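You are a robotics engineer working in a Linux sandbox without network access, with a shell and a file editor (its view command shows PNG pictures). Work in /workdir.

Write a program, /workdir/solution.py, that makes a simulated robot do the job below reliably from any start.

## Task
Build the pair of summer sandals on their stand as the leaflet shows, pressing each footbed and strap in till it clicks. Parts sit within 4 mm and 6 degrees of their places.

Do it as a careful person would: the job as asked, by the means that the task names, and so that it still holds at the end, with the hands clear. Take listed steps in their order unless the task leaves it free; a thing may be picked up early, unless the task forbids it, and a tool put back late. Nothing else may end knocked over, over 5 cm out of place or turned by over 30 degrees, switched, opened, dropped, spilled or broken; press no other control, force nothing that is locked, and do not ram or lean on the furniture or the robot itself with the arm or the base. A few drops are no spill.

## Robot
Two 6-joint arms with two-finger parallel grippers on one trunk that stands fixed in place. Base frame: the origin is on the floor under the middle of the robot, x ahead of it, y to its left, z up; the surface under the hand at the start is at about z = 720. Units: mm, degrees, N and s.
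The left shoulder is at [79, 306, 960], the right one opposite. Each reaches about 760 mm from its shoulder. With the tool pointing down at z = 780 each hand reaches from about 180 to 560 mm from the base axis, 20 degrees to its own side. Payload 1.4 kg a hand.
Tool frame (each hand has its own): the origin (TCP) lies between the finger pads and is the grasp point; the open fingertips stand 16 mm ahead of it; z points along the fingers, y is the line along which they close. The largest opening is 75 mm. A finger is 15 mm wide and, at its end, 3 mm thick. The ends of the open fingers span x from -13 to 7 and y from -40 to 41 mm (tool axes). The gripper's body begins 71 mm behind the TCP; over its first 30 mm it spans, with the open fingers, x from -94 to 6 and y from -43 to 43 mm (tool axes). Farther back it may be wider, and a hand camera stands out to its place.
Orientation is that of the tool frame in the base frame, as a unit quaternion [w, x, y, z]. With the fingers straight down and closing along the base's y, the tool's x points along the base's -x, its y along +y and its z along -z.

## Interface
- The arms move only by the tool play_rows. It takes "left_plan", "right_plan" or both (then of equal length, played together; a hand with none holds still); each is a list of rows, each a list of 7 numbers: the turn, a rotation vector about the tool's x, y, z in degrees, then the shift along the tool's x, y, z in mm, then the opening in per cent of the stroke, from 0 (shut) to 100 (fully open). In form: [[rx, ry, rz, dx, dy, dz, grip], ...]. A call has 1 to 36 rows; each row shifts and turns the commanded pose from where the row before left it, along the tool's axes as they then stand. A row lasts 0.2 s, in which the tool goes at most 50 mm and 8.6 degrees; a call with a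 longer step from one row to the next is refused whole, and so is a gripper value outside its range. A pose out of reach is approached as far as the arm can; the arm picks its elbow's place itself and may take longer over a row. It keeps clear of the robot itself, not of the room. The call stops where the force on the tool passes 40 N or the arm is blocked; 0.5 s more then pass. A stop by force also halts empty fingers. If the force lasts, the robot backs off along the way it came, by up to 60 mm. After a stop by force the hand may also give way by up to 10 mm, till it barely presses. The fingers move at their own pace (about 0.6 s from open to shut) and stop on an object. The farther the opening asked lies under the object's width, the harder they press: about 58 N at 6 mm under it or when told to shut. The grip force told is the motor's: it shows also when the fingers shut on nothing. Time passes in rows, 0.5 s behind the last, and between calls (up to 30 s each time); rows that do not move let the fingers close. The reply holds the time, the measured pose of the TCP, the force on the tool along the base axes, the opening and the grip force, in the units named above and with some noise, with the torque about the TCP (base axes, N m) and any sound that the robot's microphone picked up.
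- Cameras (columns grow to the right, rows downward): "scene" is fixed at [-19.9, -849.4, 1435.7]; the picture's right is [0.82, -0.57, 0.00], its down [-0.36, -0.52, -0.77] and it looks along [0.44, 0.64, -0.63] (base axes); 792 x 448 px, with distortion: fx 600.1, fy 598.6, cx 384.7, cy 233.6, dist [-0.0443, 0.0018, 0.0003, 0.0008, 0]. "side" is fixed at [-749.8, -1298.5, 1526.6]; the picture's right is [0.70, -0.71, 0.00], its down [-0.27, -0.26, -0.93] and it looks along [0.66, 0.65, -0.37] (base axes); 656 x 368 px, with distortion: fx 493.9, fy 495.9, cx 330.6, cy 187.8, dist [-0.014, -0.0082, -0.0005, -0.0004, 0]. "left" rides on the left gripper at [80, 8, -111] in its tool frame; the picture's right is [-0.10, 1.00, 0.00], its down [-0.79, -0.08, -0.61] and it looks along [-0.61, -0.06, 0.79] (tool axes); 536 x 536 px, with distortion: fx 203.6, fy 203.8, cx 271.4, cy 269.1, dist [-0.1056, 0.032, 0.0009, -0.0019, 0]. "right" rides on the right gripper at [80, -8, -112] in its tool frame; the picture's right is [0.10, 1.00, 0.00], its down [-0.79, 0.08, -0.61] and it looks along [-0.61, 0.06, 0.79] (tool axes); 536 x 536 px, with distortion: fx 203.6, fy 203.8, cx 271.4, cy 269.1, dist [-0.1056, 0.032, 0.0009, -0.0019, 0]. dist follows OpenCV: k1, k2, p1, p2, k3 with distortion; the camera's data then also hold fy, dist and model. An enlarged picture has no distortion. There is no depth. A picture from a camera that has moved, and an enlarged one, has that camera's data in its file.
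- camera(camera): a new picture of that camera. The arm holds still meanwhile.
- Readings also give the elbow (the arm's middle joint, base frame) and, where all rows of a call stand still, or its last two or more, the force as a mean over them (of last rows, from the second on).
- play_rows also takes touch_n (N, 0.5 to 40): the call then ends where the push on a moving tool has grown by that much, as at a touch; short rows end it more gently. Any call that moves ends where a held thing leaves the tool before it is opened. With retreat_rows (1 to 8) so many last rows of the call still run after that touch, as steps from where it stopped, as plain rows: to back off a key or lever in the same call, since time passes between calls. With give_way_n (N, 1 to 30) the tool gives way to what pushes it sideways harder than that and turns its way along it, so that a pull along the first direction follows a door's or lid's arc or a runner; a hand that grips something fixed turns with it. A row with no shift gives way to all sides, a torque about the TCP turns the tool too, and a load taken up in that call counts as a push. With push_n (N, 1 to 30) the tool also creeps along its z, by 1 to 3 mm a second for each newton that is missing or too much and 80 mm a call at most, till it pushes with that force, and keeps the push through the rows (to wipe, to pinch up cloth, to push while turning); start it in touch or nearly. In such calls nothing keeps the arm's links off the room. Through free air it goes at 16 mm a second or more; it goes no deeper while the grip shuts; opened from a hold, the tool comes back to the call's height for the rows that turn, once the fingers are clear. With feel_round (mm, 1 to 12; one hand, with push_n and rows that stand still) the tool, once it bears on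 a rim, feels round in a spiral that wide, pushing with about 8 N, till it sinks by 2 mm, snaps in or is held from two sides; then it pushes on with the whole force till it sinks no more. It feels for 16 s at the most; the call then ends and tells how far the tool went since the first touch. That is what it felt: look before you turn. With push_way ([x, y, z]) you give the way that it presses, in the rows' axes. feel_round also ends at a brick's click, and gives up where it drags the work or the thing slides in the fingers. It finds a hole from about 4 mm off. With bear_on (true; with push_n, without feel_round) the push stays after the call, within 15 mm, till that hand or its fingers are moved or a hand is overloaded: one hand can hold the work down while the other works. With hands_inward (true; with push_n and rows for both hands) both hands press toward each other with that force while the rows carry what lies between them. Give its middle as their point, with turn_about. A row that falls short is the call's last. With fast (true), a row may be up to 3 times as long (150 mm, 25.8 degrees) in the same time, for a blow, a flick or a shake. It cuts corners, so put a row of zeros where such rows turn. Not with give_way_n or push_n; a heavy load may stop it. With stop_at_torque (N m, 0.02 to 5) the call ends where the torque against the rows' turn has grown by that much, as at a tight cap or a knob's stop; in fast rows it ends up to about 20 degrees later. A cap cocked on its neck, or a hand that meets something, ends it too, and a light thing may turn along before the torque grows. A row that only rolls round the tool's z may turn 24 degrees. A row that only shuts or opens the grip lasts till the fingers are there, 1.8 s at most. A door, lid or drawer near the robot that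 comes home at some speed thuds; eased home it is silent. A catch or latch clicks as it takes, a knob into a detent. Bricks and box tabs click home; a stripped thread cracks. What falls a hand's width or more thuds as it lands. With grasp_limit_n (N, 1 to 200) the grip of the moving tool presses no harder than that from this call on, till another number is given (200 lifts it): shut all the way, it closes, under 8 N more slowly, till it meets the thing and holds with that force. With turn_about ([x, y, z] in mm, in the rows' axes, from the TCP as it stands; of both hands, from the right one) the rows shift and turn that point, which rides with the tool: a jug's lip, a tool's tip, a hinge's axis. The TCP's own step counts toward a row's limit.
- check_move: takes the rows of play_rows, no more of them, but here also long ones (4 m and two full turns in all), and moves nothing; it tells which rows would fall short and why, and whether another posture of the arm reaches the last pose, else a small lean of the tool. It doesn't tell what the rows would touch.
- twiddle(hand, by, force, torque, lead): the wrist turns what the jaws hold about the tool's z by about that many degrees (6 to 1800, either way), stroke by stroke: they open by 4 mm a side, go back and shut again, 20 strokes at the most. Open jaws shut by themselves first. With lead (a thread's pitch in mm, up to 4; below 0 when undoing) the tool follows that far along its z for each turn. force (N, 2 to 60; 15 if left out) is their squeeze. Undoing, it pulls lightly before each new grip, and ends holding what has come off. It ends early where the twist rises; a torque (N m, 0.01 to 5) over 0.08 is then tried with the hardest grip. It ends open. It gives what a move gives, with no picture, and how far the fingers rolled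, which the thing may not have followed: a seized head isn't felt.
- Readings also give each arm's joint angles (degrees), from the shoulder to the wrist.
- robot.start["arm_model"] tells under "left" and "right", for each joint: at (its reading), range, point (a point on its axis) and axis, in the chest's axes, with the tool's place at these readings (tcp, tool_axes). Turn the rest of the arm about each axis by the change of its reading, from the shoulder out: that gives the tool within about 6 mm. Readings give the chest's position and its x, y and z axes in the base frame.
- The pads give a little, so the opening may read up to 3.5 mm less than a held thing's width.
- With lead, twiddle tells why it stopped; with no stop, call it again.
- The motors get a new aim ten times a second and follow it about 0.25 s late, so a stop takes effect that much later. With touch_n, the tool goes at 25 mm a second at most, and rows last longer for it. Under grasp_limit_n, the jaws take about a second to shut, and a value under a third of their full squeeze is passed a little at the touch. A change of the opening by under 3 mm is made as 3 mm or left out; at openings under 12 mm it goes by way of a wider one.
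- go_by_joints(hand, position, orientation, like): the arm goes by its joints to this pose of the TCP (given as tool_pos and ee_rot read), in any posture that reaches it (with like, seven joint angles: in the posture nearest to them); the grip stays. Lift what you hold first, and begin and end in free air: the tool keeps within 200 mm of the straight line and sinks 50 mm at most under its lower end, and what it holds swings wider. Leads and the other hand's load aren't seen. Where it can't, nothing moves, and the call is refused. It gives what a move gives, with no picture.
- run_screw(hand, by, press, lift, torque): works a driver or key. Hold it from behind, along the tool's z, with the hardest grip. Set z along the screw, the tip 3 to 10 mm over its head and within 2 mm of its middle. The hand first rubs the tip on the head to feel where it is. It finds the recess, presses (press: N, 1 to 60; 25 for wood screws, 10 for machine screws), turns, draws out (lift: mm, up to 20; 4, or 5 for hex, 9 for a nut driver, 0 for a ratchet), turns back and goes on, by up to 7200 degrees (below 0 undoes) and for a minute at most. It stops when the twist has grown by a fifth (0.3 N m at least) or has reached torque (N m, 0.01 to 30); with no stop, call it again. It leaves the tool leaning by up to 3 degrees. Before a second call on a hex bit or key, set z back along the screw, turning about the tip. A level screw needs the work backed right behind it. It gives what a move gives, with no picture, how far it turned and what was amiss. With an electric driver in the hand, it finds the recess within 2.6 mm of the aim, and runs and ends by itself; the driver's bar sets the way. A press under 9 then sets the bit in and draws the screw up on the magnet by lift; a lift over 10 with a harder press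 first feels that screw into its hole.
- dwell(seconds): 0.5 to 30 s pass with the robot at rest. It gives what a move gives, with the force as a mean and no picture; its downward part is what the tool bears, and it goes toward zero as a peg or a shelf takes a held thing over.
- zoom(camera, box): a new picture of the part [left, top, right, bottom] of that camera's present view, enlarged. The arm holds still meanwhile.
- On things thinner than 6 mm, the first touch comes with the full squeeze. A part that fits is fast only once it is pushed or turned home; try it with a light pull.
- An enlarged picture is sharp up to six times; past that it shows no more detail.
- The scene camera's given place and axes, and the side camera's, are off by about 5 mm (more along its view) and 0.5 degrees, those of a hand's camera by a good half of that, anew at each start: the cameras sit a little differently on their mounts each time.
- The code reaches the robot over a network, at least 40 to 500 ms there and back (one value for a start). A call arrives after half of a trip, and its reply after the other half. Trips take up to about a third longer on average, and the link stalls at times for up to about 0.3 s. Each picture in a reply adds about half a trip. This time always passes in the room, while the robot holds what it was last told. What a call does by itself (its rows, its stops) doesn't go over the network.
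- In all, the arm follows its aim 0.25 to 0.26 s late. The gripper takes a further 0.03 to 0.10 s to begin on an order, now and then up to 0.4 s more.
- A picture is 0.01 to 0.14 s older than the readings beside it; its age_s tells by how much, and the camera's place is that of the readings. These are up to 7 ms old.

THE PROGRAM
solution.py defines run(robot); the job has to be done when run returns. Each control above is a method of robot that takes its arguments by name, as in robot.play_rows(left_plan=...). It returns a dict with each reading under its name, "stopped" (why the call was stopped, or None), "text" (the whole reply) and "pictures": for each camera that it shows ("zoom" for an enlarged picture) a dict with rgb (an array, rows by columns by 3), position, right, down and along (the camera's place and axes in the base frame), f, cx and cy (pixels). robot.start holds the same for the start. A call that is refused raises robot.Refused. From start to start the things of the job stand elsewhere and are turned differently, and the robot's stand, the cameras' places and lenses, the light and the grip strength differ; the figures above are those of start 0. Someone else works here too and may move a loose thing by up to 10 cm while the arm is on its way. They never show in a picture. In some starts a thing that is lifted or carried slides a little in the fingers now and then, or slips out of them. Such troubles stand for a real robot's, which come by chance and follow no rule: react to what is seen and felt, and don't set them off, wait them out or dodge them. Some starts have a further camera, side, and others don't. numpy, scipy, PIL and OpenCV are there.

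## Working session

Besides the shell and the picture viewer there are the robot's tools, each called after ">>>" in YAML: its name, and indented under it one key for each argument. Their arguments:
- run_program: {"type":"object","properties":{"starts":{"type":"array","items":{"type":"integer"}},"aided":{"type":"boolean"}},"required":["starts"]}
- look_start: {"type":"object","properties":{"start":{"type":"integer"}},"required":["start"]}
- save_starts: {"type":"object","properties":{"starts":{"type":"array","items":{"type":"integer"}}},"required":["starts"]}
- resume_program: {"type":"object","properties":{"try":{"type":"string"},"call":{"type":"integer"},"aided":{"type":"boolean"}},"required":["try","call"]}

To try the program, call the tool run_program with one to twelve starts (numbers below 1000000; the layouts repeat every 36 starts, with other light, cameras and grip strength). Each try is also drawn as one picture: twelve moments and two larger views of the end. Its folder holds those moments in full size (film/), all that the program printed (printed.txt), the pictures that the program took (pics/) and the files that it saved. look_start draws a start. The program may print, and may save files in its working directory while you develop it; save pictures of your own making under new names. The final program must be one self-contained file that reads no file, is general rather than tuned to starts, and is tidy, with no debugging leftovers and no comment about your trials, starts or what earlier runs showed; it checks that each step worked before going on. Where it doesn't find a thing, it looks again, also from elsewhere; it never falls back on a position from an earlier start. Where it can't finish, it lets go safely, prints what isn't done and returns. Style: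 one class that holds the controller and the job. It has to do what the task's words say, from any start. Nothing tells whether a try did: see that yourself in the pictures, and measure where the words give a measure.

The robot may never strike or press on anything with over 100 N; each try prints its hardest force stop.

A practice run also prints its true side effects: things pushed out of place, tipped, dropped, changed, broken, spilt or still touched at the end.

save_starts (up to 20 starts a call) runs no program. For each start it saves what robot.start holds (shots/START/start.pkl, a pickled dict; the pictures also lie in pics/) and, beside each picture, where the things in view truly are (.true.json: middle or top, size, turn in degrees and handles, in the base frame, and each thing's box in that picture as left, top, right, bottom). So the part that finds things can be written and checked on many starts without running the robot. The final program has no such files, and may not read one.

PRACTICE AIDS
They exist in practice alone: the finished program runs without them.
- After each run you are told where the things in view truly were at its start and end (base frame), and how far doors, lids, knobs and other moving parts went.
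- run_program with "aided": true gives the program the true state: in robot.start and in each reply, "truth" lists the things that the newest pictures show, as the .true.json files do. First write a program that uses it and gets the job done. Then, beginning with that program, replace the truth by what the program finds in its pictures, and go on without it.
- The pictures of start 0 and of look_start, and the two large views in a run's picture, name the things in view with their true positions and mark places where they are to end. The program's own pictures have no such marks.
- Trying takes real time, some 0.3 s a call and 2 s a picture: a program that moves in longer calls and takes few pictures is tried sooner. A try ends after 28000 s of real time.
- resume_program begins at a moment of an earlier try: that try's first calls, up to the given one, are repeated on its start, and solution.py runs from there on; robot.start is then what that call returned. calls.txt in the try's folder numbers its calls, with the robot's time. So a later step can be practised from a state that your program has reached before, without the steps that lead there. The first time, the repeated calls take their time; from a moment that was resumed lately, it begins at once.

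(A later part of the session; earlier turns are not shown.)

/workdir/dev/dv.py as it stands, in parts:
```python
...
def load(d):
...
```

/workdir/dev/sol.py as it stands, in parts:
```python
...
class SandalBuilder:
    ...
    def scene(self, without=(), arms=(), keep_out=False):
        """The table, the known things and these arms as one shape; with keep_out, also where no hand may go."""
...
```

```bash
cd /workdir && cat src/c_vision.py src/d_control.py | tail -c +29001; cat src/e_seeing.py
```

```text
d]), np.r_[radii, np.zeros(len(load))]
        limbs, sizes = limb_balls(arm.hand, joints(arm.hand, T)[0], arm.mount[:3, 3])
        return min(clearance(scene, limbs, sizes, enough), clearance(scene, apply(T, points), radii, enough))

    def travel(self, arm, T, opening=None):
        """Goes by the joints to T, round whatever is in the way."""
        start, load = self.tool(arm), None
        if arm.load is not None:
            load = apply(inv(start) @ self.where(arm.load), arm.load.shape.points[::3])
        scene = self.scene([arm.load], [self.other(arm)], keep_out=True)

        def room(tool):
            return self.room_for(arm, tool, max(arm.opening, opening or 0), scene, load, 16)
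        ends, end_rooms = joints(arm.hand, np.array([start, T]))[0], np.array([room(start), room(T)])
        for rise, inward in ((0, 0), (40, 0), (80, 0.1), (130, 0.15), (130, 0.3), (200, 0.3), (220, 0.5)):
            raised = np.array([start, T])
            raised[:, :2, 3] += inward * ((60, 300 * SIDE[arm.hand]) - raised[:, :2, 3])
            raised[:, 2, 3] = np.maximum(raised[:, 2, 3], raised[:, 2, 3].min() + rise)
            corners = np.array([ends[0], *np.clip(joints(arm.hand, raised)[0], JOINT_LOW + 6, JOINT_HIGH - 6), ends[1]])
            lengths = np.r_[0, np.cumsum(norm(np.diff(corners, axis=0) * (1.5, 1.5, 1, 0.8, 0.8, 0.6), axis=1) + 1e-6)]
            gone = lengths[-1] * (1 - np.cos(np.linspace(0, np.pi, int(lengths[-1] / 3.5) + 4))) / 2
            route = np.stack([np.interp(gone, lengths, column) for column in corners.T], 1)
            needs = np.minimum((end_rooms - 2.5 + 0.5 * np.c_[gone, lengths[-1] - gone]).min(1), 14)
            if all(room(tool) >= need for tool, need in zip(links(arm.hand, route)[-1], needs)):
                break
        else:
            raise RuntimeError(f"no free way for the {arm.hand} arm")
        if opening is not None:
            arm.grip = 100 * opening / STROKE
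        readings = route + np.linspace(arm.q - ends[0], self.solve(arm, T)[0] - ends[1], len(route))
        arm.command, arm.lead = arm.reading, np.eye(4)
        stopped = self.play(arm, links(arm.hand, readings[1:])[-1])
        if stopped or apart(self.tool(arm), T)[1] > 25:
            raise RuntimeError(f"the {arm.hand} arm didn't get there: {stopped}")

    def park(self, arm):
        if arm.load is None and np.abs(arm.q - PARKED).max() > 10:
            self.travel(arm, links(arm.hand, PARKED)[-1])

    # ------------------------------------------------------------------------- seeing

    def zoom(self, arm, points, margin):
        """An enlarged picture of points, given in the camera's frame; None if they are out of its view."""
        lens, size = arm.lens, np.array(arm.lens["rgb"].shape[1::-1])
        points = points[points[:, 2] > 0.45 * norm(points, axis=1)]
        if len(points) < 2:
            return None
        uv = cv2.projectPoints(points, np.zeros(3), np.zeros(3), lens_matrix(lens), np.array(lens["dist"], float))[0][:, 0]
        border = margin * lens["f"] / np.median(points[:, 2])
        low, high = np.maximum(uv.min(0) - border, 0.08 * size), np.minimum(uv.max(0) + border, size * (0.92, 0.7))
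        if (high - low).min() < 8:
            return None
        return picture(self.robot.zoom(camera=arm.hand, box=[int(v) for v in (*low, *high)])["pictures"]["zoom"])

    def look(self, arm, thing):
        """Finds a thing's pose in a picture from where the arm stands, and takes it in if it fits well."""
        def predict(state):
            return inv(self.camera(arm, state)) @ self.where(thing, state)
        guess, spread = predict(self.state), 2.5 * self.spread_of(predict) + np.diag([0.3] * 3 + [0.5] * 3) ** 2
        pic = self.zoom(arm, apply(guess, thing.shape.points), 10 + 1.5 * np.sqrt(np.diag(spread)[3:].max()))
        if pic is None:
            return False
        around = join([self.scene([thing], [self.other(arm)]), placed(gripper_shape(arm.opening), self.tool(arm))])
        around = placed(around, inv(self.camera(arm)))
        result = fit(pic, thing.shape, guess, spread, around, self.rng)
        if result.count and result.quality < 0.7 and thing is not self.board:
            moved = fit(pic, thing.shape, guess, spread + np.diag(JUMP ** 2), around, self.rng)
            if moved.quality > max(result.quality + 0.15, 0.52) and moved.count > max(0.8 * result.count, 25):
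                self.doubt(thing, JUMP)
                result = moved
        if result.quality < GOOD_FIT[thing.kind]:
            return False
        self.absorb(predict, result)
        return True

    def look_at_fingers(self, arm):
        """Finds how the camera sits on the hand."""
        def predict(state):
            return inv(arm.mount @ step(state[..., arm.slot][..., MOUNT]))
        shape, guess = gripper_shape(arm.opening, 1.5), predict(self.state)
        pic = self.zoom(arm, apply(guess, shape.points), 10)
        result = fit(pic, shape, guess, 1.5 * self.spread_of(predict) + 0.01 * np.eye(6), NOTHING, self.rng)
        if result.quality >= GOOD_FIT["fingers"]:
            self.absorb(predict, result)
        return result.quality >= GOOD_FIT["fingers"]

    def viewpoints(self, arm, target, distances, steepness=0.35, ahead=10, haste=0.7, count=2500):
        """Free tool poses in reach whose camera has the target in view; with haste the near ones tend to come first."""
        azimuth, height = self.rng.uniform(0, 2 * np.pi, count), self.rng.uniform(steepness, 1, count)
        sight = -np.c_[np.sqrt(1 - height ** 2)[:, None] * np.c_[np.cos(azimuth), np.sin(azimuth)], height]
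        aside = unit(np.cross(sight, self.rng.normal(size=(count, 3))))
        tools = np.tile(np.eye(4), (count, 1, 1))
        tools[:, :3, :3] = np.stack([np.cross(aside, sight), aside, sight], -1)
        tools = tools @ turned(self.rng.uniform(-15, 15, count), ahead + self.rng.uniform(-5, 5, count))
        tools[:, :3, 3] = target - sight * self.rng.uniform(*distances, (count, 1)) - tools[:, :3, :3] @ arm.mount[:3, 3]
        q, room = self.solve(arm, tools)
        efforts = norm((q - arm.q) * (1, 1, 1, 0.7, 0.7, 0.5), axis=1)
        usable = np.nonzero((room > 10) & (np.abs(q[:, 4] - 90) < 55) & (tools[:, 0, 3] > 200))[0]
        scene = self.scene((), [self.other(arm)], keep_out=True)
        if not all(self.known(thing) for thing in self.things):
            scene = join([scene, block(450, 0, [(TABLE_Z, 300, 700), (TABLE_Z + 105, 300, 700)], OTHER)])
        for k in usable[np.argsort((efforts ** haste * self.rng.uniform(0.3, 1, count))[usable])][:150]:
            if self.room_for(arm, tools[k], STROKE, scene, enough=35) >= 35:
                yield tools[k], haste * efforts[k]

    def inspect(self, arm, thing, distances=(190, 300), choices=10, haste=1):
        """Goes to where a look at the thing promises to tell most, and looks."""
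        def predict(state):
            return self.where(thing, state)
        T, spread = predict(self.state), self.spread_of(predict)
        around = self.scene([thing], [self.other(arm)])
        rated = []
        for tool, effort in self.viewpoints(arm, apply(T, thing.shape.points).mean(0), distances, haste=haste):
            camera = tool @ arm.mount
            Z, hiding = inv(camera) @ T, join([around, placed(gripper_shape(STROKE), tool)])
            edges = visible_edges(WIDE, thing.shape, Z, placed(hiding, inv(camera)))
            normals = crossways(apply(Z, edges.points), edges.tangents @ Z[:3, :3].T)
            moves = (pixels(WIDE, apply(Z @ step(1e-3 * np.eye(7, 6, -1)), edges.points)) * normals).sum(-1)
            slopes = (moves[1:] - moves[0]) / 1e-3
            left = np.trace(inv(inv(spread + np.eye(6)) + (slopes * edges.weights) @ slopes.T / 10))
            sight = unit(camera[:3, 3] - T[:3, 3])
            stale = sum(max(0, sight @ other - 0.8) * 10 for other in thing.sights[-4:])
            rated.append((np.log(left) + effort / 150 + stale, tool, sight))
            if len(rated) == choices:
                break
        if not rated:
            return False
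        _, tool, sight = min(rated, key=lambda entry: entry[0])
        thing.sights.append(sight)
        self.travel(arm, tool, STROKE)
        return self.look(arm, thing)

    def free_arm(self, y):
        """The empty hand that is nearer to a place; the other one makes way."""
        arm = max((arm for arm in self.arms if arm.load is None), key=lambda arm: SIDE[arm.hand] * y)
        self.park(self.other(arm))
        return arm

    def confirm(self, thing):
        """Checks and refines a thing's pose by looks from two sides."""
        arm, looks = self.free_arm(self.where(thing)[1, 3]), []
        while max(looks.count(True), looks.count(False)) < 2:
            looks.append(self.inspect(arm, thing, (240, 350)))
        thing.sure = looks[-1]
        if not thing.sure:
            self.forget(thing)
        elif self.known(self.board):
            self.look(arm, self.board)

    # ------------------------------------------------------------------------- searching

    def overview(self, arm, spot):
        """Goes over a spot and takes a view of the table from straight above, one pixel to the millimetre."""
        for tool, _ in self.viewpoints(arm, np.r_[spot, FELT_Z], (380, 450), 0.87, 15):
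            if tool[2, 3] > FELT_Z + 190 and abs(tool[1, 1]) > 0.85:
                break
        else:
            return None
        self.travel(arm, tool, STROKE)
        camera = self.camera(arm)
        above = at(*camera[:3, 3]) @ turned(z=-90) @ turned(x=180)
        mosaic = {"rgb": np.zeros(MAP_SIZE + (3,), np.uint8), "f": camera[2, 3] - FELT_Z,
                  "cx": MAP_CORNER[1] - camera[1, 3], "cy": MAP_CORNER[0] - camera[0, 3]}
        for left in (0.08, 0.36, 0.64):
            for top in (0.04, 0.32):
                box = np.array([left, top, left + 0.29, top + 0.29]) * len(arm.lens["rgb"])
                tile = self.robot.zoom(camera=arm.hand, box=[int(v) for v in box])["pictures"]["zoom"]
                warp = lens_matrix(mosaic) @ (inv(above) @ camera)[:3, :3] @ inv(lens_matrix(tile))
                cv2.warpPerspective(cv2.GaussianBlur(tile["rgb"], (0, 0), 0.8), warp, MAP_SIZE[::-1], mosaic["rgb"],
                                    borderMode=cv2.BORDER_TRANSPARENT)
        view = Record(**vars(picture(mosaic)), camera=above, arm=arm)
        view.seen &= ~covered(view, placed(gripper_shape(arm.opening), self.tool(arm)).corners[1:], 21)
        view.cloth = patches(view, RED, 19, 41)
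        return view

    def overviews(self, near, spread):
        """Views from above, each of the place where a thing that hasn't been seen yet most likely is."""
        odds = bump(near, spread) * (np.abs(MAP_PLACES - (440, 0)) < (250, 660)).all(2)
        for _ in range(20):
            spot = MAP_PLACES[np.unravel_index(cv2.blur(odds, (351, 251)).argmax(), MAP_SIZE)]
            odds *= 1 - 0.6 * bump(spot, 130)
            view = self.overview(self.free_arm(spot[1]), np.clip(spot, (300, -520), (530, 520)))
            if view is not None:
                odds[view.seen] *= 0.15
                yield view

    def recognise(self, view, thing):
        """Looks for a lost thing in a view from above, and starts its estimate where it fits best."""
        region, twins = ~view.cloth, [other for other in self.things if self.known(other) and other.material == thing.material]
        if self.known(self.board):
            x, y = np.moveaxis((MAP_PLACES - self.where(self.board)[:2, 3]) @ self.where(self.board)[:2, :2], 2, 0)
            region &= (y > -215) & (y < np.where(np.abs(x) < 300, 190, 320))
        for twin in twins:
            region &= ~covered(view, placed(twin.shape, self.where(twin)).corners, 15)
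        around, least, best = placed(self.scene(), inv(view.camera)), SURE_FIT[thing.kind], None
        for T in proposals(view, thing, region, self.rng):
            axes = np.kron(np.eye(2), T[:3, :3])
            spread = axes.T @ np.diag(thing.wobble * (1.2, 1.2, 0.7, 0.8, 0.8, 2)) ** 2 @ axes
            result = fit(view, thing.shape, inv(view.camera) @ T, spread, around, self.rng)
            T, shown = view.camera @ result.Z, lookup(view.seen, pixels(view, apply(result.Z, thing.shape.points))).mean()
            if result.quality > least and shown > 0.75 and all(apart(T, self.where(twin))[1] > 20 for twin in twins):
                least, best = result.quality, T
        if best is not None and thing is self.stand:
            sight = best[:3, 3] - view.camera[:3, 3]
            place = view.camera[:3, 3] + sight * (FELT_Z - view.camera[2, 3]) / sight[2]
            self.assume(thing, at(*place) @ turned(z=np.degrees(np.arctan2(*best[1::-1, 0]))), (0.1, 0.1, 5, 25, 25, 0.2))
            self.look(view.arm, thing)
        elif best is not None:
            self.assume(thing, best, thing.wobble * (1, 1, 0.7, 0, 0, 0) + (0, 0, 0, 6, 6, 5))
        return best is not None

    def find(self, things, views):
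        """Goes through views from above till all these things are found and confirmed."""
        for view in views:
            for thing in [thing for thing in things if not thing.sure and self.recognise(view, thing)]:
                self.confirm(thing)
            if all(thing.sure for thing in things):
                return
        raise RuntimeError("can't find the " + ", ".join(thing.name for thing in things if not thing.sure))

    def locate(self, thing):
        """Makes sure of a thing that is in doubt: near its last place first, then farther round it."""
        if self.known(thing):
            self.doubt(thing, 0.5 * JUMP * ((0, 0, 1, 1, 1, 0) if thing is self.stand else 1))
            self.confirm(thing)
        if not thing.sure:
            self.find([thing], self.overviews(thing.near, 110))

    def survey(self):
        """Finds the stand, learns the arms' errors on it, then finds the board, the clutter and the parts."""
        for arm in self.arms:
            if not any(self.look_at_fingers(arm) for _ in range(4)):
                raise RuntimeError(f"the {arm.hand} camera doesn't see its fingers")
        self.locate(self.stand)
        for arm in self.arms:
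            self.park(self.other(arm))
            looks = (self.inspect(arm, self.stand, (300, 420), 4, 0.2) for _ in range(10))
            if len(list(islice(filter(None, looks), 4))) < 4:
                raise RuntimeError(f"the {arm.hand} camera doesn't see the stand")
        search = self.overviews(self.where(self.stand)[:2, 3], (190, 600))
        views = list(islice(search, 5))
        votes = sum(view.seen * (patches(view, FELT, 5, 15) - 0.25) for view in views)
        self.assume(self.board, felt_pose(votes), (0.1, 0.1, 1.5, 7, 7, 0.3))
        self.board.sure = True
        cloth = sum(view.seen * (view.cloth - 0.5) for view in views) > 0
        count, labels, sizes, _ = cv2.connectedComponentsWithStats(cloth.astype(np.uint8))
        self.clutter = [heap_shape(MAP_PLACES[labels == k]) for k in range(1, count) if sizes[k, 4] > 5000]
        self.surveyed = np.any([view.seen for view in views], 0)
        self.find(self.things, chain(views, search))
```

```bash
cd /workdir && cat src/f_plan.py src/g_job.py; cat dev/hooks.py
```

```text
    # ------------------------------------------------------------------------- planning

    def ways_in(self, part, seat):
        """Poses in which a part may be let go in its seat, each with the rise to come down from."""
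        T = self.where(seat.parent) @ seat.T
        if part.kind == "platform":
            return [Record(T=T, rise=14, cost=0, seat=seat)]
        if part.kind == "footbed":
            return [Record(T=T @ at(z=4), rise=6, cost=0, seat=seat)]
        return [Record(T=T @ at(z=height - TANG) @ turned(x=tilt) @ turned(z=yaw) @ at(z=TANG),
                       rise=SOCKET_TOP - SOCKET_FLOOR + 4 - height, cost=height / 6 + abs(tilt) / 3, seat=seat)
                for height, lean in ((2, 0), (6, 0), (9, 0), (9, 4), (10, 8)) for tilt in {lean, -lean} for yaw in (0, 180)]

    def rest_places(self, part, scene):
        """Poses in which a part would lie flat and free on the felt, the table or the stand."""
        heights, tops = np.full(MAP_SIZE, 2000, np.float32), scene.corners[..., 2].max(1)
        for k in np.argsort(tops):
            outline = cv2.convexHull((MAP_CORNER - scene.corners[k, :, :2])[:, ::-1].astype(np.int32))
            cv2.fillConvexPoly(heights, outline, tops[k] if scene.materials[k] in (FELT, TABLE, WOOD, PRINT) else 2000)
        heights[~self.surveyed] = 2000
        rng = np.random.default_rng(0)
        x, y, yaws = rng.uniform((-600, -150, 0), (600, 150, 360), (80000, 3)).T
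        poses = self.where(self.board) @ at(x, y) @ turned(z=yaws) @ part.attitudes[0]
        outline = part.shape.points[rng.permutation(len(part.shape.points))[:80]]
        bearing = outline * (1 if part.kind == "strap" else 0.75)
        floors = lookup(heights, (MAP_CORNER - poses[:, :2, 3])[:, ::-1])
        highest, lowest = cv2.dilate(heights, disc(17)), cv2.erode(heights, disc(5))
        free = np.nonzero((floors < 1000) & (np.abs(poses[:, 1, 3]) < 600))[0]
        for rim, foot in zip(outline, bearing):
            u, v = ((MAP_CORNER - poses[free, :2] @ np.r_[point, 1])[:, ::-1] for point in (rim, foot))
            free = free[(lookup(highest, u) < floors[free] + 2) & (lookup(lowest, v) > floors[free] - 2)]
        cells = np.round(np.c_[x / 30, y / 30, yaws / 10][free])
        free = rng.permutation(free[np.unique(cells, axis=0, return_index=True)[1]])[:400]
        lifts = floors - self.where(self.board)[2, 3]
        return [Record(T=at(z=lifts[k]) @ poses[k], rise=10, cost=2 * (abs(lifts[k]) > 3), seat=None) for k in free]

    def reach_costs(self, arm, part, places, holds):
        """For each place of a part and each hold, how awkward it is for the arm there and a little above."""
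        tools = places[:, None] @ np.array([held.T for held in holds])
        body = np.array([(x, y, -71, 1) for x in (-94, 6) for y in (-43, 43)])
        floors = apply(places, part.shape.centres)[..., 2].min(1) - 25
        usable = ((tools[:, :, 2] @ body.T).min(2) > floors[:, None]) & (joints(arm.hand, tools)[1] > -3)
        room = np.zeros(usable.shape)
        room[usable] = np.minimum(self.solve(arm, tools[usable])[1], self.solve(arm, at(z=35) @ tools[usable])[1])
        return np.where(room > 3, 25 / np.maximum(room, 1), np.inf)

    def is_free(self, arm, tools, opening, scene, margin):
        return (self.solve(arm, tools)[1].min() > 2 + margin
                and all(self.room_for(arm, T, opening, scene, enough=3) > margin for T in tools))

    def can_take(self, arm, part, T, held, scene, margin=1.2):
        """Whether the open hand gets to a part at T with this hold."""
        tools = T @ at(*np.outer(held.away, (0, 12, 25, HOVER))) @ held.T
        return (self.is_free(arm, tools, held.opening, scene, margin)
                and self.is_free(arm, tools[:3], held.opening, placed(part.shape, T), margin - 0.2))

    def can_leave(self, arm, T, held, scene, margin=1.0):
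        """Whether the hand can bring a part down to T, open and draw back."""
        tools = np.concatenate([at(z=[0, 15, 35]) @ T @ held.T, T @ at(*np.outer(held.away, (15, 30))) @ held.T])
        return self.is_free(arm, tools, held.opening, scene, margin)

    def hold_in(self, arm):
        """The arm's hold on its load as it has turned out."""
        return Record(**{**vars(arm.held), "T": inv(self.where(arm.load)) @ self.tool(arm)})

    def plan(self, part, seat):
        """The first move of the cheapest way to bring a part into a seat; with no seat, to any free place."""
        scene = self.scene([part], keep_out=True)
        goals = self.ways_in(part, seat) if seat else self.rest_places(part, scene)
        move = self.cheapest_way(part, [], goals, scene)
        if seat and (move is None or move.cost > 2 * MOVE_COST + 6):
            move = self.cheapest_way(part, self.rest_places(part, scene), goals, scene)
        return move

    def cheapest_way(self, part, rests, goals, scene):
        """Searches ways of up to three moves by reach alone, and strikes out what collides till a way holds."""
        places = [Record(T=self.where(part), cost=np.inf)] + rests + goals
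        poses, is_goal = np.array([place.T for place in places]), np.arange(len(places)) > len(rests)
        grips = [(arm, held) for arm in self.arms for held in part.holds]
        reach = [self.reach_costs(arm, part, poses, part.holds) for arm in self.arms]
        holder = next((arm for arm in self.arms if arm.load is part), None)
        if holder:
            grips.append((holder, self.hold_in(holder)))
            reach.append(self.reach_costs(holder, part, poses, [grips[-1][1]]))
        takes = np.hstack(reach) + [held.cost for _, held in grips]
        puts = np.hstack(reach) + [[place.cost] for place in places]
        if holder:
            takes[0], takes[:, -1], takes[0, -1] = np.inf, np.inf, 0

        @lru_cache(None)
        def works(taking, place, grip):
            arm, held = grips[grip]
            if holder and grip == len(grips) - 1:
                return taking or self.can_leave(arm, poses[place], held, scene, 0)
            return self.can_take(arm, part, poses[place], held, scene) if taking else self.can_leave(arm, poses[place], held, scene)

        while True:
            to_go, layers = np.where(is_goal, 0, np.inf), []
            for _ in range(3 if rests else 1):
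                after = puts + to_go[:, None]
                total = takes + after.min(0) + MOVE_COST
                to_go = np.where(is_goal, 0, total.min(1))
                layers.append((total.argmin(1), after.argmin(0)))
            if np.isinf(to_go[0]):
                return None
            place, checks = 0, []
            for grip_at, place_for in reversed(layers):
                if not is_goal[place]:
                    checks += [(True, place, grip_at[place]), (False, place_for[grip_at[place]], grip_at[place])]
                    place = place_for[grip_at[place]]
            failed = [check for check in checks if not works(*check)]
            for taking, place, grip in failed:
                (takes if taking else puts)[place, grip] = np.inf
            if not failed:
                arm, held = grips[checks[0][2]]
                return Record(cost=to_go[0], arm=arm, held=held, goal=places[checks[1][1]])

    def choose(self, seats):
        """Shares the loose parts out among the open seats of a step, and gives the pair to begin with."""
        parts = [part for part in self.things if part.seat is None and any(part.name == seat.name for seat in seats)]
        costs = np.full((len(parts), len(seats)), 1e6)
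        for (i, part), (j, seat) in product(enumerate(parts), enumerate(seats)):
            if part.name == seat.name:
                move = self.plan(part, seat) if len(seats) > 1 else None
                costs[i, j] = move.cost if move else 1e3
        pairs = min((list(enumerate(order)) for order in permutations(range(len(seats)))),
                    key=lambda pairs: sum(costs[pair] for pair in pairs))
        # The awkward part goes first, while there is most room, unless it can't be had yet.
        i, j = max(pairs, key=lambda pair: costs[pair] % 1e3)
        return parts[i], seats[j]

    # ------------------------------------------------------------------------- handling

    def take(self, arm, part, held):
        """Grips a part and lifts it."""
        def tool(distance):
            return self.where(part) @ at(*(held.away * distance)) @ held.T
        self.park(self.other(arm))
        self.travel(arm, tool(HOVER), STROKE)
        self.doubt(part, (1, 1, 1, 1, 1, 1))
        part.sure = False
        if not self.look(arm, part):
            raise RuntimeError(f"the {part.name} isn't where it was")
        if not self.can_take(arm, part, self.where(part), held, self.scene([part]), -0.8):
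            raise RuntimeError(f"there is no room for the fingers at the {part.name}")
        arm.grip = 100 * held.opening / STROKE
        self.slide(arm, tool(22))
        self.settle(arm, tool(22), 1.2, 3)
        if self.slide(arm, tool(1), 6, touch_n=8) and apart(self.tool(arm), tool(0))[1] > 4:
            raise RuntimeError(f"the fingers met something on their way to the {part.name}")
        self.settle(arm, tool(0), 1.0, 3)
        slip = numbers(inv(tool(0)) @ self.tool(arm)) * (0, 1, 0, 1, 0, 1)
        self.set_opening(arm, 0)
        if not max(held.width - 4.5, 1.2) < arm.opening < held.width + 3.5:
            self.set_opening(arm, held.opening)
            raise RuntimeError(f"the fingers missed the {part.name}")
        arm.load, arm.held, part.sure = part, held, True
        self.assume(part, inv(held.square @ step(slip)), (1.5, 1.5, 1.5, 1, 0.7, 1), arm)
        self.withdraw(arm, (0, 0, 40), 6)
        self.doubt(part, 0.5 * SLIDE)
        self.look(arm, part)

    def watch(self, eyes, part, base, slide):
        """Looks with these arms at a held part and at what it goes into."""
        self.doubt(part, slide * SLIDE)
        if not any([self.look(eye, base) for eye in eyes]):
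            self.stand.sure = base.sure = False
            raise RuntimeError(f"the {base.name} isn't where it was")
        if not any([self.look(eye, part) for eye in eyes]):
            raise RuntimeError(f"can't see how the {part.name} sits in the fingers")

    def put(self, arm, goal):
        """Brings the held part down to its goal and lets go."""
        part, seat, eyes = arm.load, goal.seat, [arm]
        base = seat.parent if seat else self.board
        within = inv(self.where(base)) @ goal.T

        def tool(rise):
            return at(z=rise) @ self.where(base) @ within @ inv(self.where(part)) @ self.tool(arm)
        self.park(self.other(arm))
        self.travel(arm, tool(goal.rise + 20))
        self.doubt(part, SLIDE)
        seen = self.look(arm, part)
        if seat:
            seen &= self.look(arm, self.stand)
            if part.kind == "strap" or not seen:
                self.inspect(self.other(arm), part)
                self.look(self.other(arm), self.stand)
                eyes.append(self.other(arm))
            self.watch(eyes, part, base, 0)
        if not self.can_leave(arm, self.where(base) @ within, self.hold_in(arm), self.scene([part]), -1):
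            raise RuntimeError(f"the {part.name} can't be put down as it is held")
        clicks = self.clicks
        for _ in range(4):
            self.slide(arm, tool(goal.rise))
            self.settle(arm, tool(goal.rise))
            if seat:
                self.watch(eyes, part, base, 0.3)
                self.settle(arm, tool(goal.rise))
            self.slide(arm, tool(-4), 3, touch_n=8)
            if seat:
                self.watch(eyes, part, base, 0.5)
            if not seat or self.clicks > clicks or self.is_in(part, seat):
                break
        else:
            raise RuntimeError(f"the {part.name} doesn't go in")
        self.relax(arm)
        away, arm.load = self.where(part)[:3, :3] @ arm.held.away, None
        self.set_opening(arm, arm.held.opening)
        if seat:
            self.assume(part, seat.T @ at(z=0 if part.kind == "platform" else 2), (2, 2, 1, 1, 1, 2), base)
            seat.clicked = self.clicks > clicks
        else:
            self.assume(part, self.where(base) @ within, (2, 2, 2, 2, 2, 1.5))
        part.sure = False
        self.withdraw(arm, 30 * away, 6)
        self.withdraw(arm, (0, 0, 30))
        self.set_opening(arm, STROKE)
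        part.sure = any([self.look(eye, part) for eye in eyes])

    def is_in(self, part, seat):
        """Whether a part is so far into its seat that it needs pressing at most."""
        T = inv(self.where(seat.parent) @ seat.T) @ self.where(part)
        if part.kind == "strap":
            tips = apply(T, [(end * part.strap.half, 0, -TANG) for end in (1, -1)])
            return (np.abs(np.abs(tips[:, :2]) - (part.strap.half, 0)).max() < 5.5 and T[2, 2] > 0.9
                    and tips[:, 2].max() + TANG < SOCKET_TOP - SOCKET_FLOOR - 1.5)
        ends = np.array([(0, -110, 0), (-40, 70, 0), (40, 70, 0)])
        misses = np.abs(apply(T, ends) - ends)
        return misses[:, :2].max() < 4 and misses[:, 2].max() < (4.5 if part.kind == "platform" else 8)

    def press(self, part, spot):
        """Presses straight down on a spot of a part with the shut fingertips. Tells whether it clicked."""
        spot, scene, options = apply(self.where(part), spot), self.scene([part], keep_out=True), []
        for arm, yaw, lean in product(self.arms, range(-80, 81, 20), range(-10, 51, 10)):
            T = tip_at(turned(z=yaw) @ turned(y=180 - lean), spot, (0, 0, -1))
            room = self.solve(arm, at(z=[25, 0]) @ T)[1].min()
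            if room > 3:
                options.append((40 / room + (lean / 20) ** 2 + apart(self.tool(arm), T)[1] / 300, arm, T))
        for _, arm, T in sorted(options, key=lambda option: option[0]):
            if self.is_free(arm, at(z=[25, -7]) @ T, 0, scene, 1):
                break
        else:
            raise RuntimeError(f"no hand gets at the {part.name}")
        T = inv(self.where(part)) @ T
        self.park(self.other(arm))
        self.travel(arm, at(z=30) @ self.where(part) @ T, STROKE if arm.grip > 90 else None)
        self.look(arm, self.stand)
        self.look(arm, part)
        T, clicks, arm.grip = self.where(part) @ T, self.clicks, 0
        self.slide(arm, at(z=8) @ T, 4)
        self.settle(arm, at(z=8) @ T, 1.5, 3)
        self.slide(arm, T, 4)
        q = joints(arm.hand, arm.command)[0]
        heights = links(arm.hand, q + 0.01 * np.eye(7, 6, -1))[-1][:, 2] @ (0, 0, 15.5, 1)
        give = (heights[0] - heights[1:]) / np.radians(0.01) / 1000 / JOINT_STIFFNESS
        for force in range(8, 50, 5):
            # Each soft joint is aimed past the spot by what it gives, so that the push goes straight down.
            stopped = self.play(arm, links(arm.hand, q + np.outer((force - 2.5, force, force), give))[-1])
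            if stopped or self.clicks > clicks or arm.force[2] > 33 or norm((self.tool(arm) - T)[:2, 3]) > 9:
                break
        self.play(arm, links(arm.hand, q + np.outer((0.5 * force, 0), give))[-1])
        self.slide(arm, at(z=25) @ T)
        return self.clicks > clicks

    def back_off(self):
        """Takes the hands off whatever they are at."""
        for arm in self.arms:
            self.relax(arm)
            tool = self.tool(arm)
            if self.room_for(arm, tool, arm.opening, self.scene([arm.load]), enough=20) < 20:
                if arm.load is None:
                    self.withdraw(arm, -30 * tool[:3, 2])
                self.withdraw(arm, (0, 0, 35))

    # ------------------------------------------------------------------------- the job

    def advance(self, part, seat):
        """Does the next thing toward getting a part into its seat."""
        for thing in self.things:
            if not thing.sure:
                self.locate(thing)
        if not any(arm.load is part for arm in self.arms) and self.is_in(part, seat) and part.presses < 3:
            if part.kind != "platform" and not seat.clicked:
                part.presses += 1
                spot = (0, 0, part.strap.rise + STRAP_WALL / 2) if part.strap else (0, (-20, 50, -70)[part.presses - 1], FOOTBED_TOP)
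                if not self.press(part, spot):
                    part.sure = False
                    raise RuntimeError(f"the {part.name} didn't click")
                self.assume(part, seat.T, (0.3, 0.3, 0.3, 0.3, 0.3, 0.3), seat.parent)
            part.seat, seat.done = seat, True
            return
        move = self.plan(part, seat)
        if move is None:
            part.sure = any(arm.load is part for arm in self.arms)
            raise RuntimeError(f"no way to bring the {part.name} to its place")
        try:
            if move.arm.load is part:
                self.put(move.arm, move.goal)
                part.presses = 0
            else:
                self.take(move.arm, part, move.held)
        except RuntimeError:
            move.held.cost += 3
            raise

    def set_down(self):
        """Lays whatever is held on a free place."""
        for arm in self.arms:
            move = self.plan(arm.load, None) if arm.load is not None else None
            if move:
                self.put(arm, move.goal)

    def mount(self, part, seat):
        """Gets a part into its seat, and starts over from what is seen whenever something goes wrong."""
        troubles = 0
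        for _ in range(40):
            try:
                if troubles % 4 == 3:
                    self.set_down()
                self.advance(part, seat)
            except (RuntimeError, self.robot.Refused) as trouble:
                print(f"{seat.side} sandal: {trouble}")
                troubles += 1
                self.back_off()
            if seat.done:
                return
            if troubles == 14:
                break
        raise RuntimeError(f"gave up on the {part.name}")

    def build(self):
        try:
            self.survey()
            for seats in self.steps:
                while not all(seat.done for seat in seats):
                    self.mount(*self.choose([seat for seat in seats if not seat.done]))
        except (RuntimeError, self.robot.Refused) as trouble:
            print(f"Stopping: {trouble}")
        self.back_off()
        self.set_down()
        for arm in self.arms:
            self.park(arm)
        missing = [f"{seat.name} ({seat.side} sandal)" for seats in self.steps for seat in seats if not seat.done]
        print("Not done: " + ", ".join(missing) if missing else "Both sandals are built.")


def run(robot):
    SandalBuilder(robot).build()


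# ---- dev hooks
import pickle,time,sys
np.set_printoptions(precision=2,suppress=True,linewidth=170)
LOG=[];CALLS=[0];TRUTH=[None]
class Spy:
    def __init__(s,r): s.r=r;s.start=r.start;s.Refused=r.Refused
    def __getattr__(s,n):
        f=getattr(s.r,n)
        def g(**k):
            r=f(**k);CALLS[0]+=1
            if 'truth' in r: TRUTH[0]=r['truth']
            snd=[l for l in r['text'].split('\n') if 'heard' in l]
            if snd or r['stopped']: print('   [%d]'%CALLS[0],snd,(r['stopped'] or '')[:110],[r.get(h+'_ft_force') for h in SIDE if h+'_plan' in k])
            return r
        return g
_picture=picture
def picture(d):
    p=_picture(d);p.data=d;p.call=CALLS[0];return p
_fit=fit;CUR=['']
def fit(pic,shape,guess,cov,around,rng):
    r=_fit(pic,shape,guess,cov,around,rng)
    print('   [%d] fit %s q=%.2f n=%d d='%(pic.call,CUR[0],r.quality,r.count),numbers(inv(guess)@r.Z))
    e=visible_edges(pic,shape,r.Z,around)
    LOG.append(dict(call=pic.call,name=CUR[0],guess=guess,cov=cov,Z=r.Z,q=r.quality,uv=pixels(pic,apply(r.Z,e.points)),signed=e.signed,around={k:(v.astype(np.float32) if v.dtype==float else v) for k,v in vars(around).items() if k not in('points','tangents','corners')},cam={k:pic.data[k] for k in('f','cx','cy')},**CUR[1]))
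    return r
CUR.append({})
def wrap(name,show):
    f=getattr(SandalBuilder,name)
    def g(s,*a,**k):
        show(s,*a);return f(s,*a,**k)
    setattr(SandalBuilder,name,g)
def _l(s,arm,t,*a): CUR[0]=arm.hand[0]+':'+t.name;CUR[1]=dict(C=s.camera(arm),jq=arm.q,opening=arm.opening,held=t.holder is not None,mount=arm.mount)
def _f(s,arm): CUR[0]=arm.hand[0]+':fingers';CUR[1]=dict(C=s.camera(arm),jq=arm.q,opening=arm.opening,mount=arm.mount)
wrap('look',_l);wrap('look_at_fingers',_f)
wrap('take',lambda s,arm,p,h:print('[%d] TAKE'%CALLS[0],arm.hand,p.name,'w',round(h.width,1),'toolz',(s.where(p)@h.T)[:3,2],'cost',round(h.cost,1)))
wrap('put',lambda s,arm,h,g:print('[%d] PUT'%CALLS[0],arm.hand,arm.load.name,'opening',arm.opening,'toolz',(g.T@h.T)[:3,2],'cost',round(g.cost,1),'q',s.solve(arm,g.T@h.T)[0]))
wrap('press',lambda s,p,*a:print('[%d] PRESS'%CALLS[0],p.name,a))
_settle=SandalBuilder.settle
def settle(s,*a,**k):
    c=CALLS[0];r=_settle(s,*a,**k);print('   settle %.1f after %d'%(r,CALLS[0]-c));return r
SandalBuilder.settle=settle
def truth_poses(t):
    n=t['name'];c=t['centre']
    if 'board' in n: return [pose((0,0,t['yaw']),(*c[:2],729))]
    if 'stand' in n: return [pose((0,0,t['yaw']),(*c[:2],729))]
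    if 'strap' not in n: return [pose((0,0,t['yaw']),(*c[:2],t['foot_top_z'][0]))@at((2.3 if 'plat' in n else 3.2)*(-1 if 'left' in n else 1))]
    s=STRAPS[n.split()[0]];mid=(s.rise+1.5-TANG)/2
    return [pose((0,0,t['yaw']),c)@turned(x=k*t['tilt'])@at(z=-mid) for k in((1,-1) if t['tilt'] else (1,))]
def truth_name(t):
    w=t['name'].split();return w[-1] if w[-1] in('stand','board') else w[0]+' '+w[-1]
def from_truth(s,TR):
    for t in TR:
        for th in s.things:
            if th.name==truth_name(t) and th.origin is None:
                th.alts=truth_poses(t);s.assume(th,th.alts[0],(.1,.1,2,3,3,.2) if th.kind!='strap' else (4,4,4,3,3,2));break
    if s.board.origin is None: s.assume(s.board,s.stand.origin@at(0,-5),(.1,.1,2,3,3,.2))
def run(robot):
    import traceback
    s=SandalBuilder(Spy(robot));t0=time.process_time();out=sys.stdout;sys.stdout=open('log.txt','w',buffering=1)
    try: experiment(s,robot)
    except Exception: traceback.print_exc(file=sys.stdout);print(traceback.format_exc()[-300:],file=out)
    print('calls',CALLS[0],'cpu',round(time.process_time()-t0))
    for a in s.arms: print(a.hand,s.state[a.slot])
    pickle.dump(LOG,open('fits.pkl','wb'));sys.stdout=out
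```

```bash
cd /workdir && cat dev/exp.py | head -40; cat dev/ov.py dev/mont.py dev/sub.py; df -h /workdir | tail -1; du -sh runs; head -c 900 runs/013_start2/calls.txt; python3 - <<'E'
import json,glob
f=sorted(glob.glob('shots/0/pics/*scene.true.json'))[0]
d=json.load(open(f));print(type(d)); 
for t in (d if isinstance(d,list) else d['things'])[:6]: print(t)
E
```

```text
def experiment(s,robot):
    OV=[]
    def ov(arm,spot,tag):
        p=s.overview(arm,spot)
        if p is None: print('no overview',arm.hand,spot);return
        cv2.imwrite('ov%d.png'%len(OV),p.data['rgb'][...,::-1]);OV.append(dict(tag=tag,hand=arm.hand,spot=spot,camera=p.camera,q=arm.q,true=s.camera(arm),opening=arm.opening,**{k:p.data[k] for k in('f','cx','cy')}))
    L,R=s.arms
    for arm in s.arms: s.look_at_fingers(arm)
    s.park(R);ov(L,(450,0),'first')
    TR=robot.start['truth']+TRUTH[0]
    t=[t for t in TR if 'stand' in t['name']][0]
    s.assume(s.stand,truth_poses(t)[0],(.1,.1,2,3,3,.2))
    for arm in s.arms:
        s.park(s.other(arm))
        for i in range(5): s.inspect(arm,s.stand,(300,420),4,0.2)
        for dx,y in ((-20,170),(-20,470),(70,470),(-100,300)): ov(arm,(s.stand.origin[0,3]+dx,y*SIDE[arm.hand]),'cal');TR=TR+TRUTH[0]
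    seen={}
    for t in TR: seen[t['name'],tuple(t['centre'])]=t
    s.board.origin=None
    from_truth(s,seen.values())
    for arm in s.arms[::-1]:
        s.park(s.other(arm))
        for p in s.things:
            if len(getattr(p,'alts',[]))>1 and (p.origin[1,3]>0)==(arm is L):
                best=None
                for tries in range(2):
                    s.assume(p,p.alts[0],(5,5,5,3,3,2));_g=GOOD_FIT['strap'];GOOD_FIT['strap']=2
                    s.inspect(arm,p,(280,340));qs=[LOG[-1]['q']]
                    s.assume(p,p.alts[1],(5,5,5,3,3,2));s.look(arm,p);qs.append(LOG[-1]['q']);GOOD_FIT['strap']=_g
                    if max(qs)>.5: break
                s.assume(p,p.alts[int(np.argmax(qs))],(5,5,5,3,3,2));s.look(arm,p);s.inspect(arm,p,(280,340));p.q=max(qs)
    pickle.dump(dict(ov=OV,truth=list(seen.values()),things=[(p.name,None if p.origin is None else s.where(p),getattr(p,'q',1)) for p in s.things],state=s.state,cov=s.covariance),open('ov.pkl','wb'))
import sys,glob,pickle,cv2,numpy as np
from mont import mont
def rundir(r): return sorted(glob.glob('/workdir/runs/%s*'%r))[0]
def picfile(d,call):
    import os
    if not hasattr(picfile,d):
        L=pickle.load(open(d+'/fits.pkl','rb'))
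        setattr(picfile,d,L)
    import json
    e=[e for e in getattr(picfile,d) if e['call']==call][0]
    for f in sorted(glob.glob(d+'/pics/*_zoom.json')):
        j=json.load(open(f))
        if all(abs(j[k]-e['cam'][k])<.06 for k in('f','cx','cy')) and np.abs(np.array(j['position'])-e['C'][:3,3]).max()<40 and abs(int(f.split('/')[-1][:-10])-call)<max(60,call): yield f[:-4]+'png'
def image(d,e):
    c=list(picfile(d,e['call']));return cv2.imread(min(c,key=lambda f:abs(int(f.split('/')[-1][:-9])-e['call'])))[...,::-1].copy()
if __name__=='__main__':
    d=rundir(sys.argv[1]);L=pickle.load(open(d+'/fits.pkl','rb'));ims=[]
    for c in sys.argv[4:]:
        raw=c.endswith('r');c=int(c.rstrip('r'))
        e=[e for e in L if e['call']==c][-1];im=((image(d,e)/255.)**.75*255).astype(np.uint8)
        if not raw:
            for u,s in zip(e['uv'],e['signed']): cv2.circle(im,tuple(np.round(u).astype(int).tolist()),1,(0,255,0) if s else (255,0,255),-1)
        cv2.putText(im,'%d %s %.2f'%(c,e['name'],e['q']),(4,16),0,.6,(255,255,0),2);ims.append(im)
    mont(ims,'/tmp/a.png',int(sys.argv[2]),int(sys.argv[3]))
import sys,glob
from PIL import Image,ImageDraw
def mont(fs,out,cols=4,w=None):
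    ims=[Image.open(f).convert('RGB') if isinstance(f,str) else Image.fromarray(f) for f in fs]
    if w: ims=[i.resize((w,int(i.size[1]*w/i.size[0])),Image.LANCZOS) for i in ims]
    W=max(i.size[0] for i in ims);H=max(i.size[1] for i in ims)
    M=Image.new('RGB',(W*min(cols,len(ims)),H*((len(ims)+cols-1)//cols)))
    for j,(i,f) in enumerate(zip(ims,fs)):
        if isinstance(f,str): ImageDraw.Draw(i).text((3,3),f.split('/')[-1][:-4],fill=(255,255,0))
        M.paste(i,((j%cols)*W,(j//cols)*H))
    M.save(out)
if __name__=='__main__':
    run=glob.glob('/workdir/runs/%s_*'%sys.argv[1])[0]
    ids=[]
    for a in sys.argv[4:]:
        if '-' in a: x,y=a.split('-');ids+=range(int(x),int(y)+1)
        else: ids.append(int(a))
    fs=[f for i in ids for f in glob.glob(run+'/pics/%03d_*.png'%i)]
    mont(fs,'/tmp/a.png',int(sys.argv[2]),int(sys.argv[3]) or None)
def sub(f,a,b):
    f='/workdir/'+f;s=open(f).read(); assert s.count(a)==1,(f,a,s.count(a)); open(f,'w').write(s.replace(a,b))
/dev/vda        252G  2.9G   79G   4% /
1.3G	runs
1 0.4 s zoom
2 1.1 s zoom
3 6.7 s play_rows
4 12.9 s play_rows
5 13.2 s zoom
6 18.0 s play_rows
7 18.4 s zoom
8 22.5 s play_rows
9 23.0 s zoom
10 26.4 s play_rows
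11 26.8 s zoom
12 30.3 s play_rows
13 30.6 s zoom
14 39.0 s play_rows
15 44.6 s play_rows
16 51.4 s play_rows
17 51.8 s zoom
18 56.0 s play_rows
19 56.4 s zoom
20 61.2 s play_rows
21 61.5 s zoom
22 65.2 s play_rows
23 65.5 s zoom
24 69.3 s play_rows
25 69.6 s zoom
26 78.0 s play_rows
27 79.5 s play_rows
28 79.8 s zoom
29 82.0 s play_rows
30 83.0 s play_rows
31 84.7 s play_rows
32 85.7 s play_rows
33 87.5 s play_rows
34 89.7 s play_rows
35 90.1 s zoom
36 94.0 s play_rows
37 94.4 s zoom
38 95.1 s zoom
39 96.9 s play_rows
40 97.9 s play_rows
41 99.0 s play_rows
42 100.0 s play_rows
43 100.3 s zoom
44 102.6 s play_rows
45 103.0 s zoom
46 104.3 s play_rows
47 105.5 s play_rows
48 107.6 s play_rows
49 109.2 s play_rows
50 110.8 s pla<class 'dict'>
{'name': 'sandal stand', 'centre': [443.0, -98.0, 740.0], 'size': [262.0, 262.0, 23.0], 'yaw': -91.0, 'tilt': 0, 'foot_top_z': [729.0, 752.0], 'box': [261, 165, 455, 292]}
{'name': 'left cork platform', 'centre': [476.0, 112.0, 741.0], 'size': [111.0, 235.0, 24.0], 'yaw': -91.0, 'tilt': 0, 'foot_top_z': [729.0, 753.0], 'box': [260, 146, 336, 188]}
{'name': 'right cork platform', 'centre': [470.0, -309.0, 741.0], 'size': [111.0, 235.0, 24.0], 'yaw': -91.0, 'tilt': 0, 'foot_top_z': [729.0, 753.0], 'box': [378, 238, 499, 320]}
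{'name': 'left footbed', 'centre': [469.0, -436.0, 735.0], 'size': [80.0, 227.0, 12.0], 'yaw': -91.0, 'tilt': 0, 'foot_top_z': [729.0, 741.0], 'box': [425, 292, 553, 368]}
{'name': 'red toe strap', 'centre': [507.0, -540.0, 740.0], 'size': [96.0, 20.0, 52.0], 'yaw': -1.0, 'tilt': 114, 'foot_top_z': [720.0, 759.0], 'box': [523, 329, 586, 383]}
{'name': 'white middle strap', 'centre': [369.0, 314.0, 739.0], 'size': [100.0, 20.0, 68.0], 'yaw': -6.0, 'tilt': 90, 'foot_top_z': [729.0, 749.0], 'box': [202, 124, 249, 151]}
```

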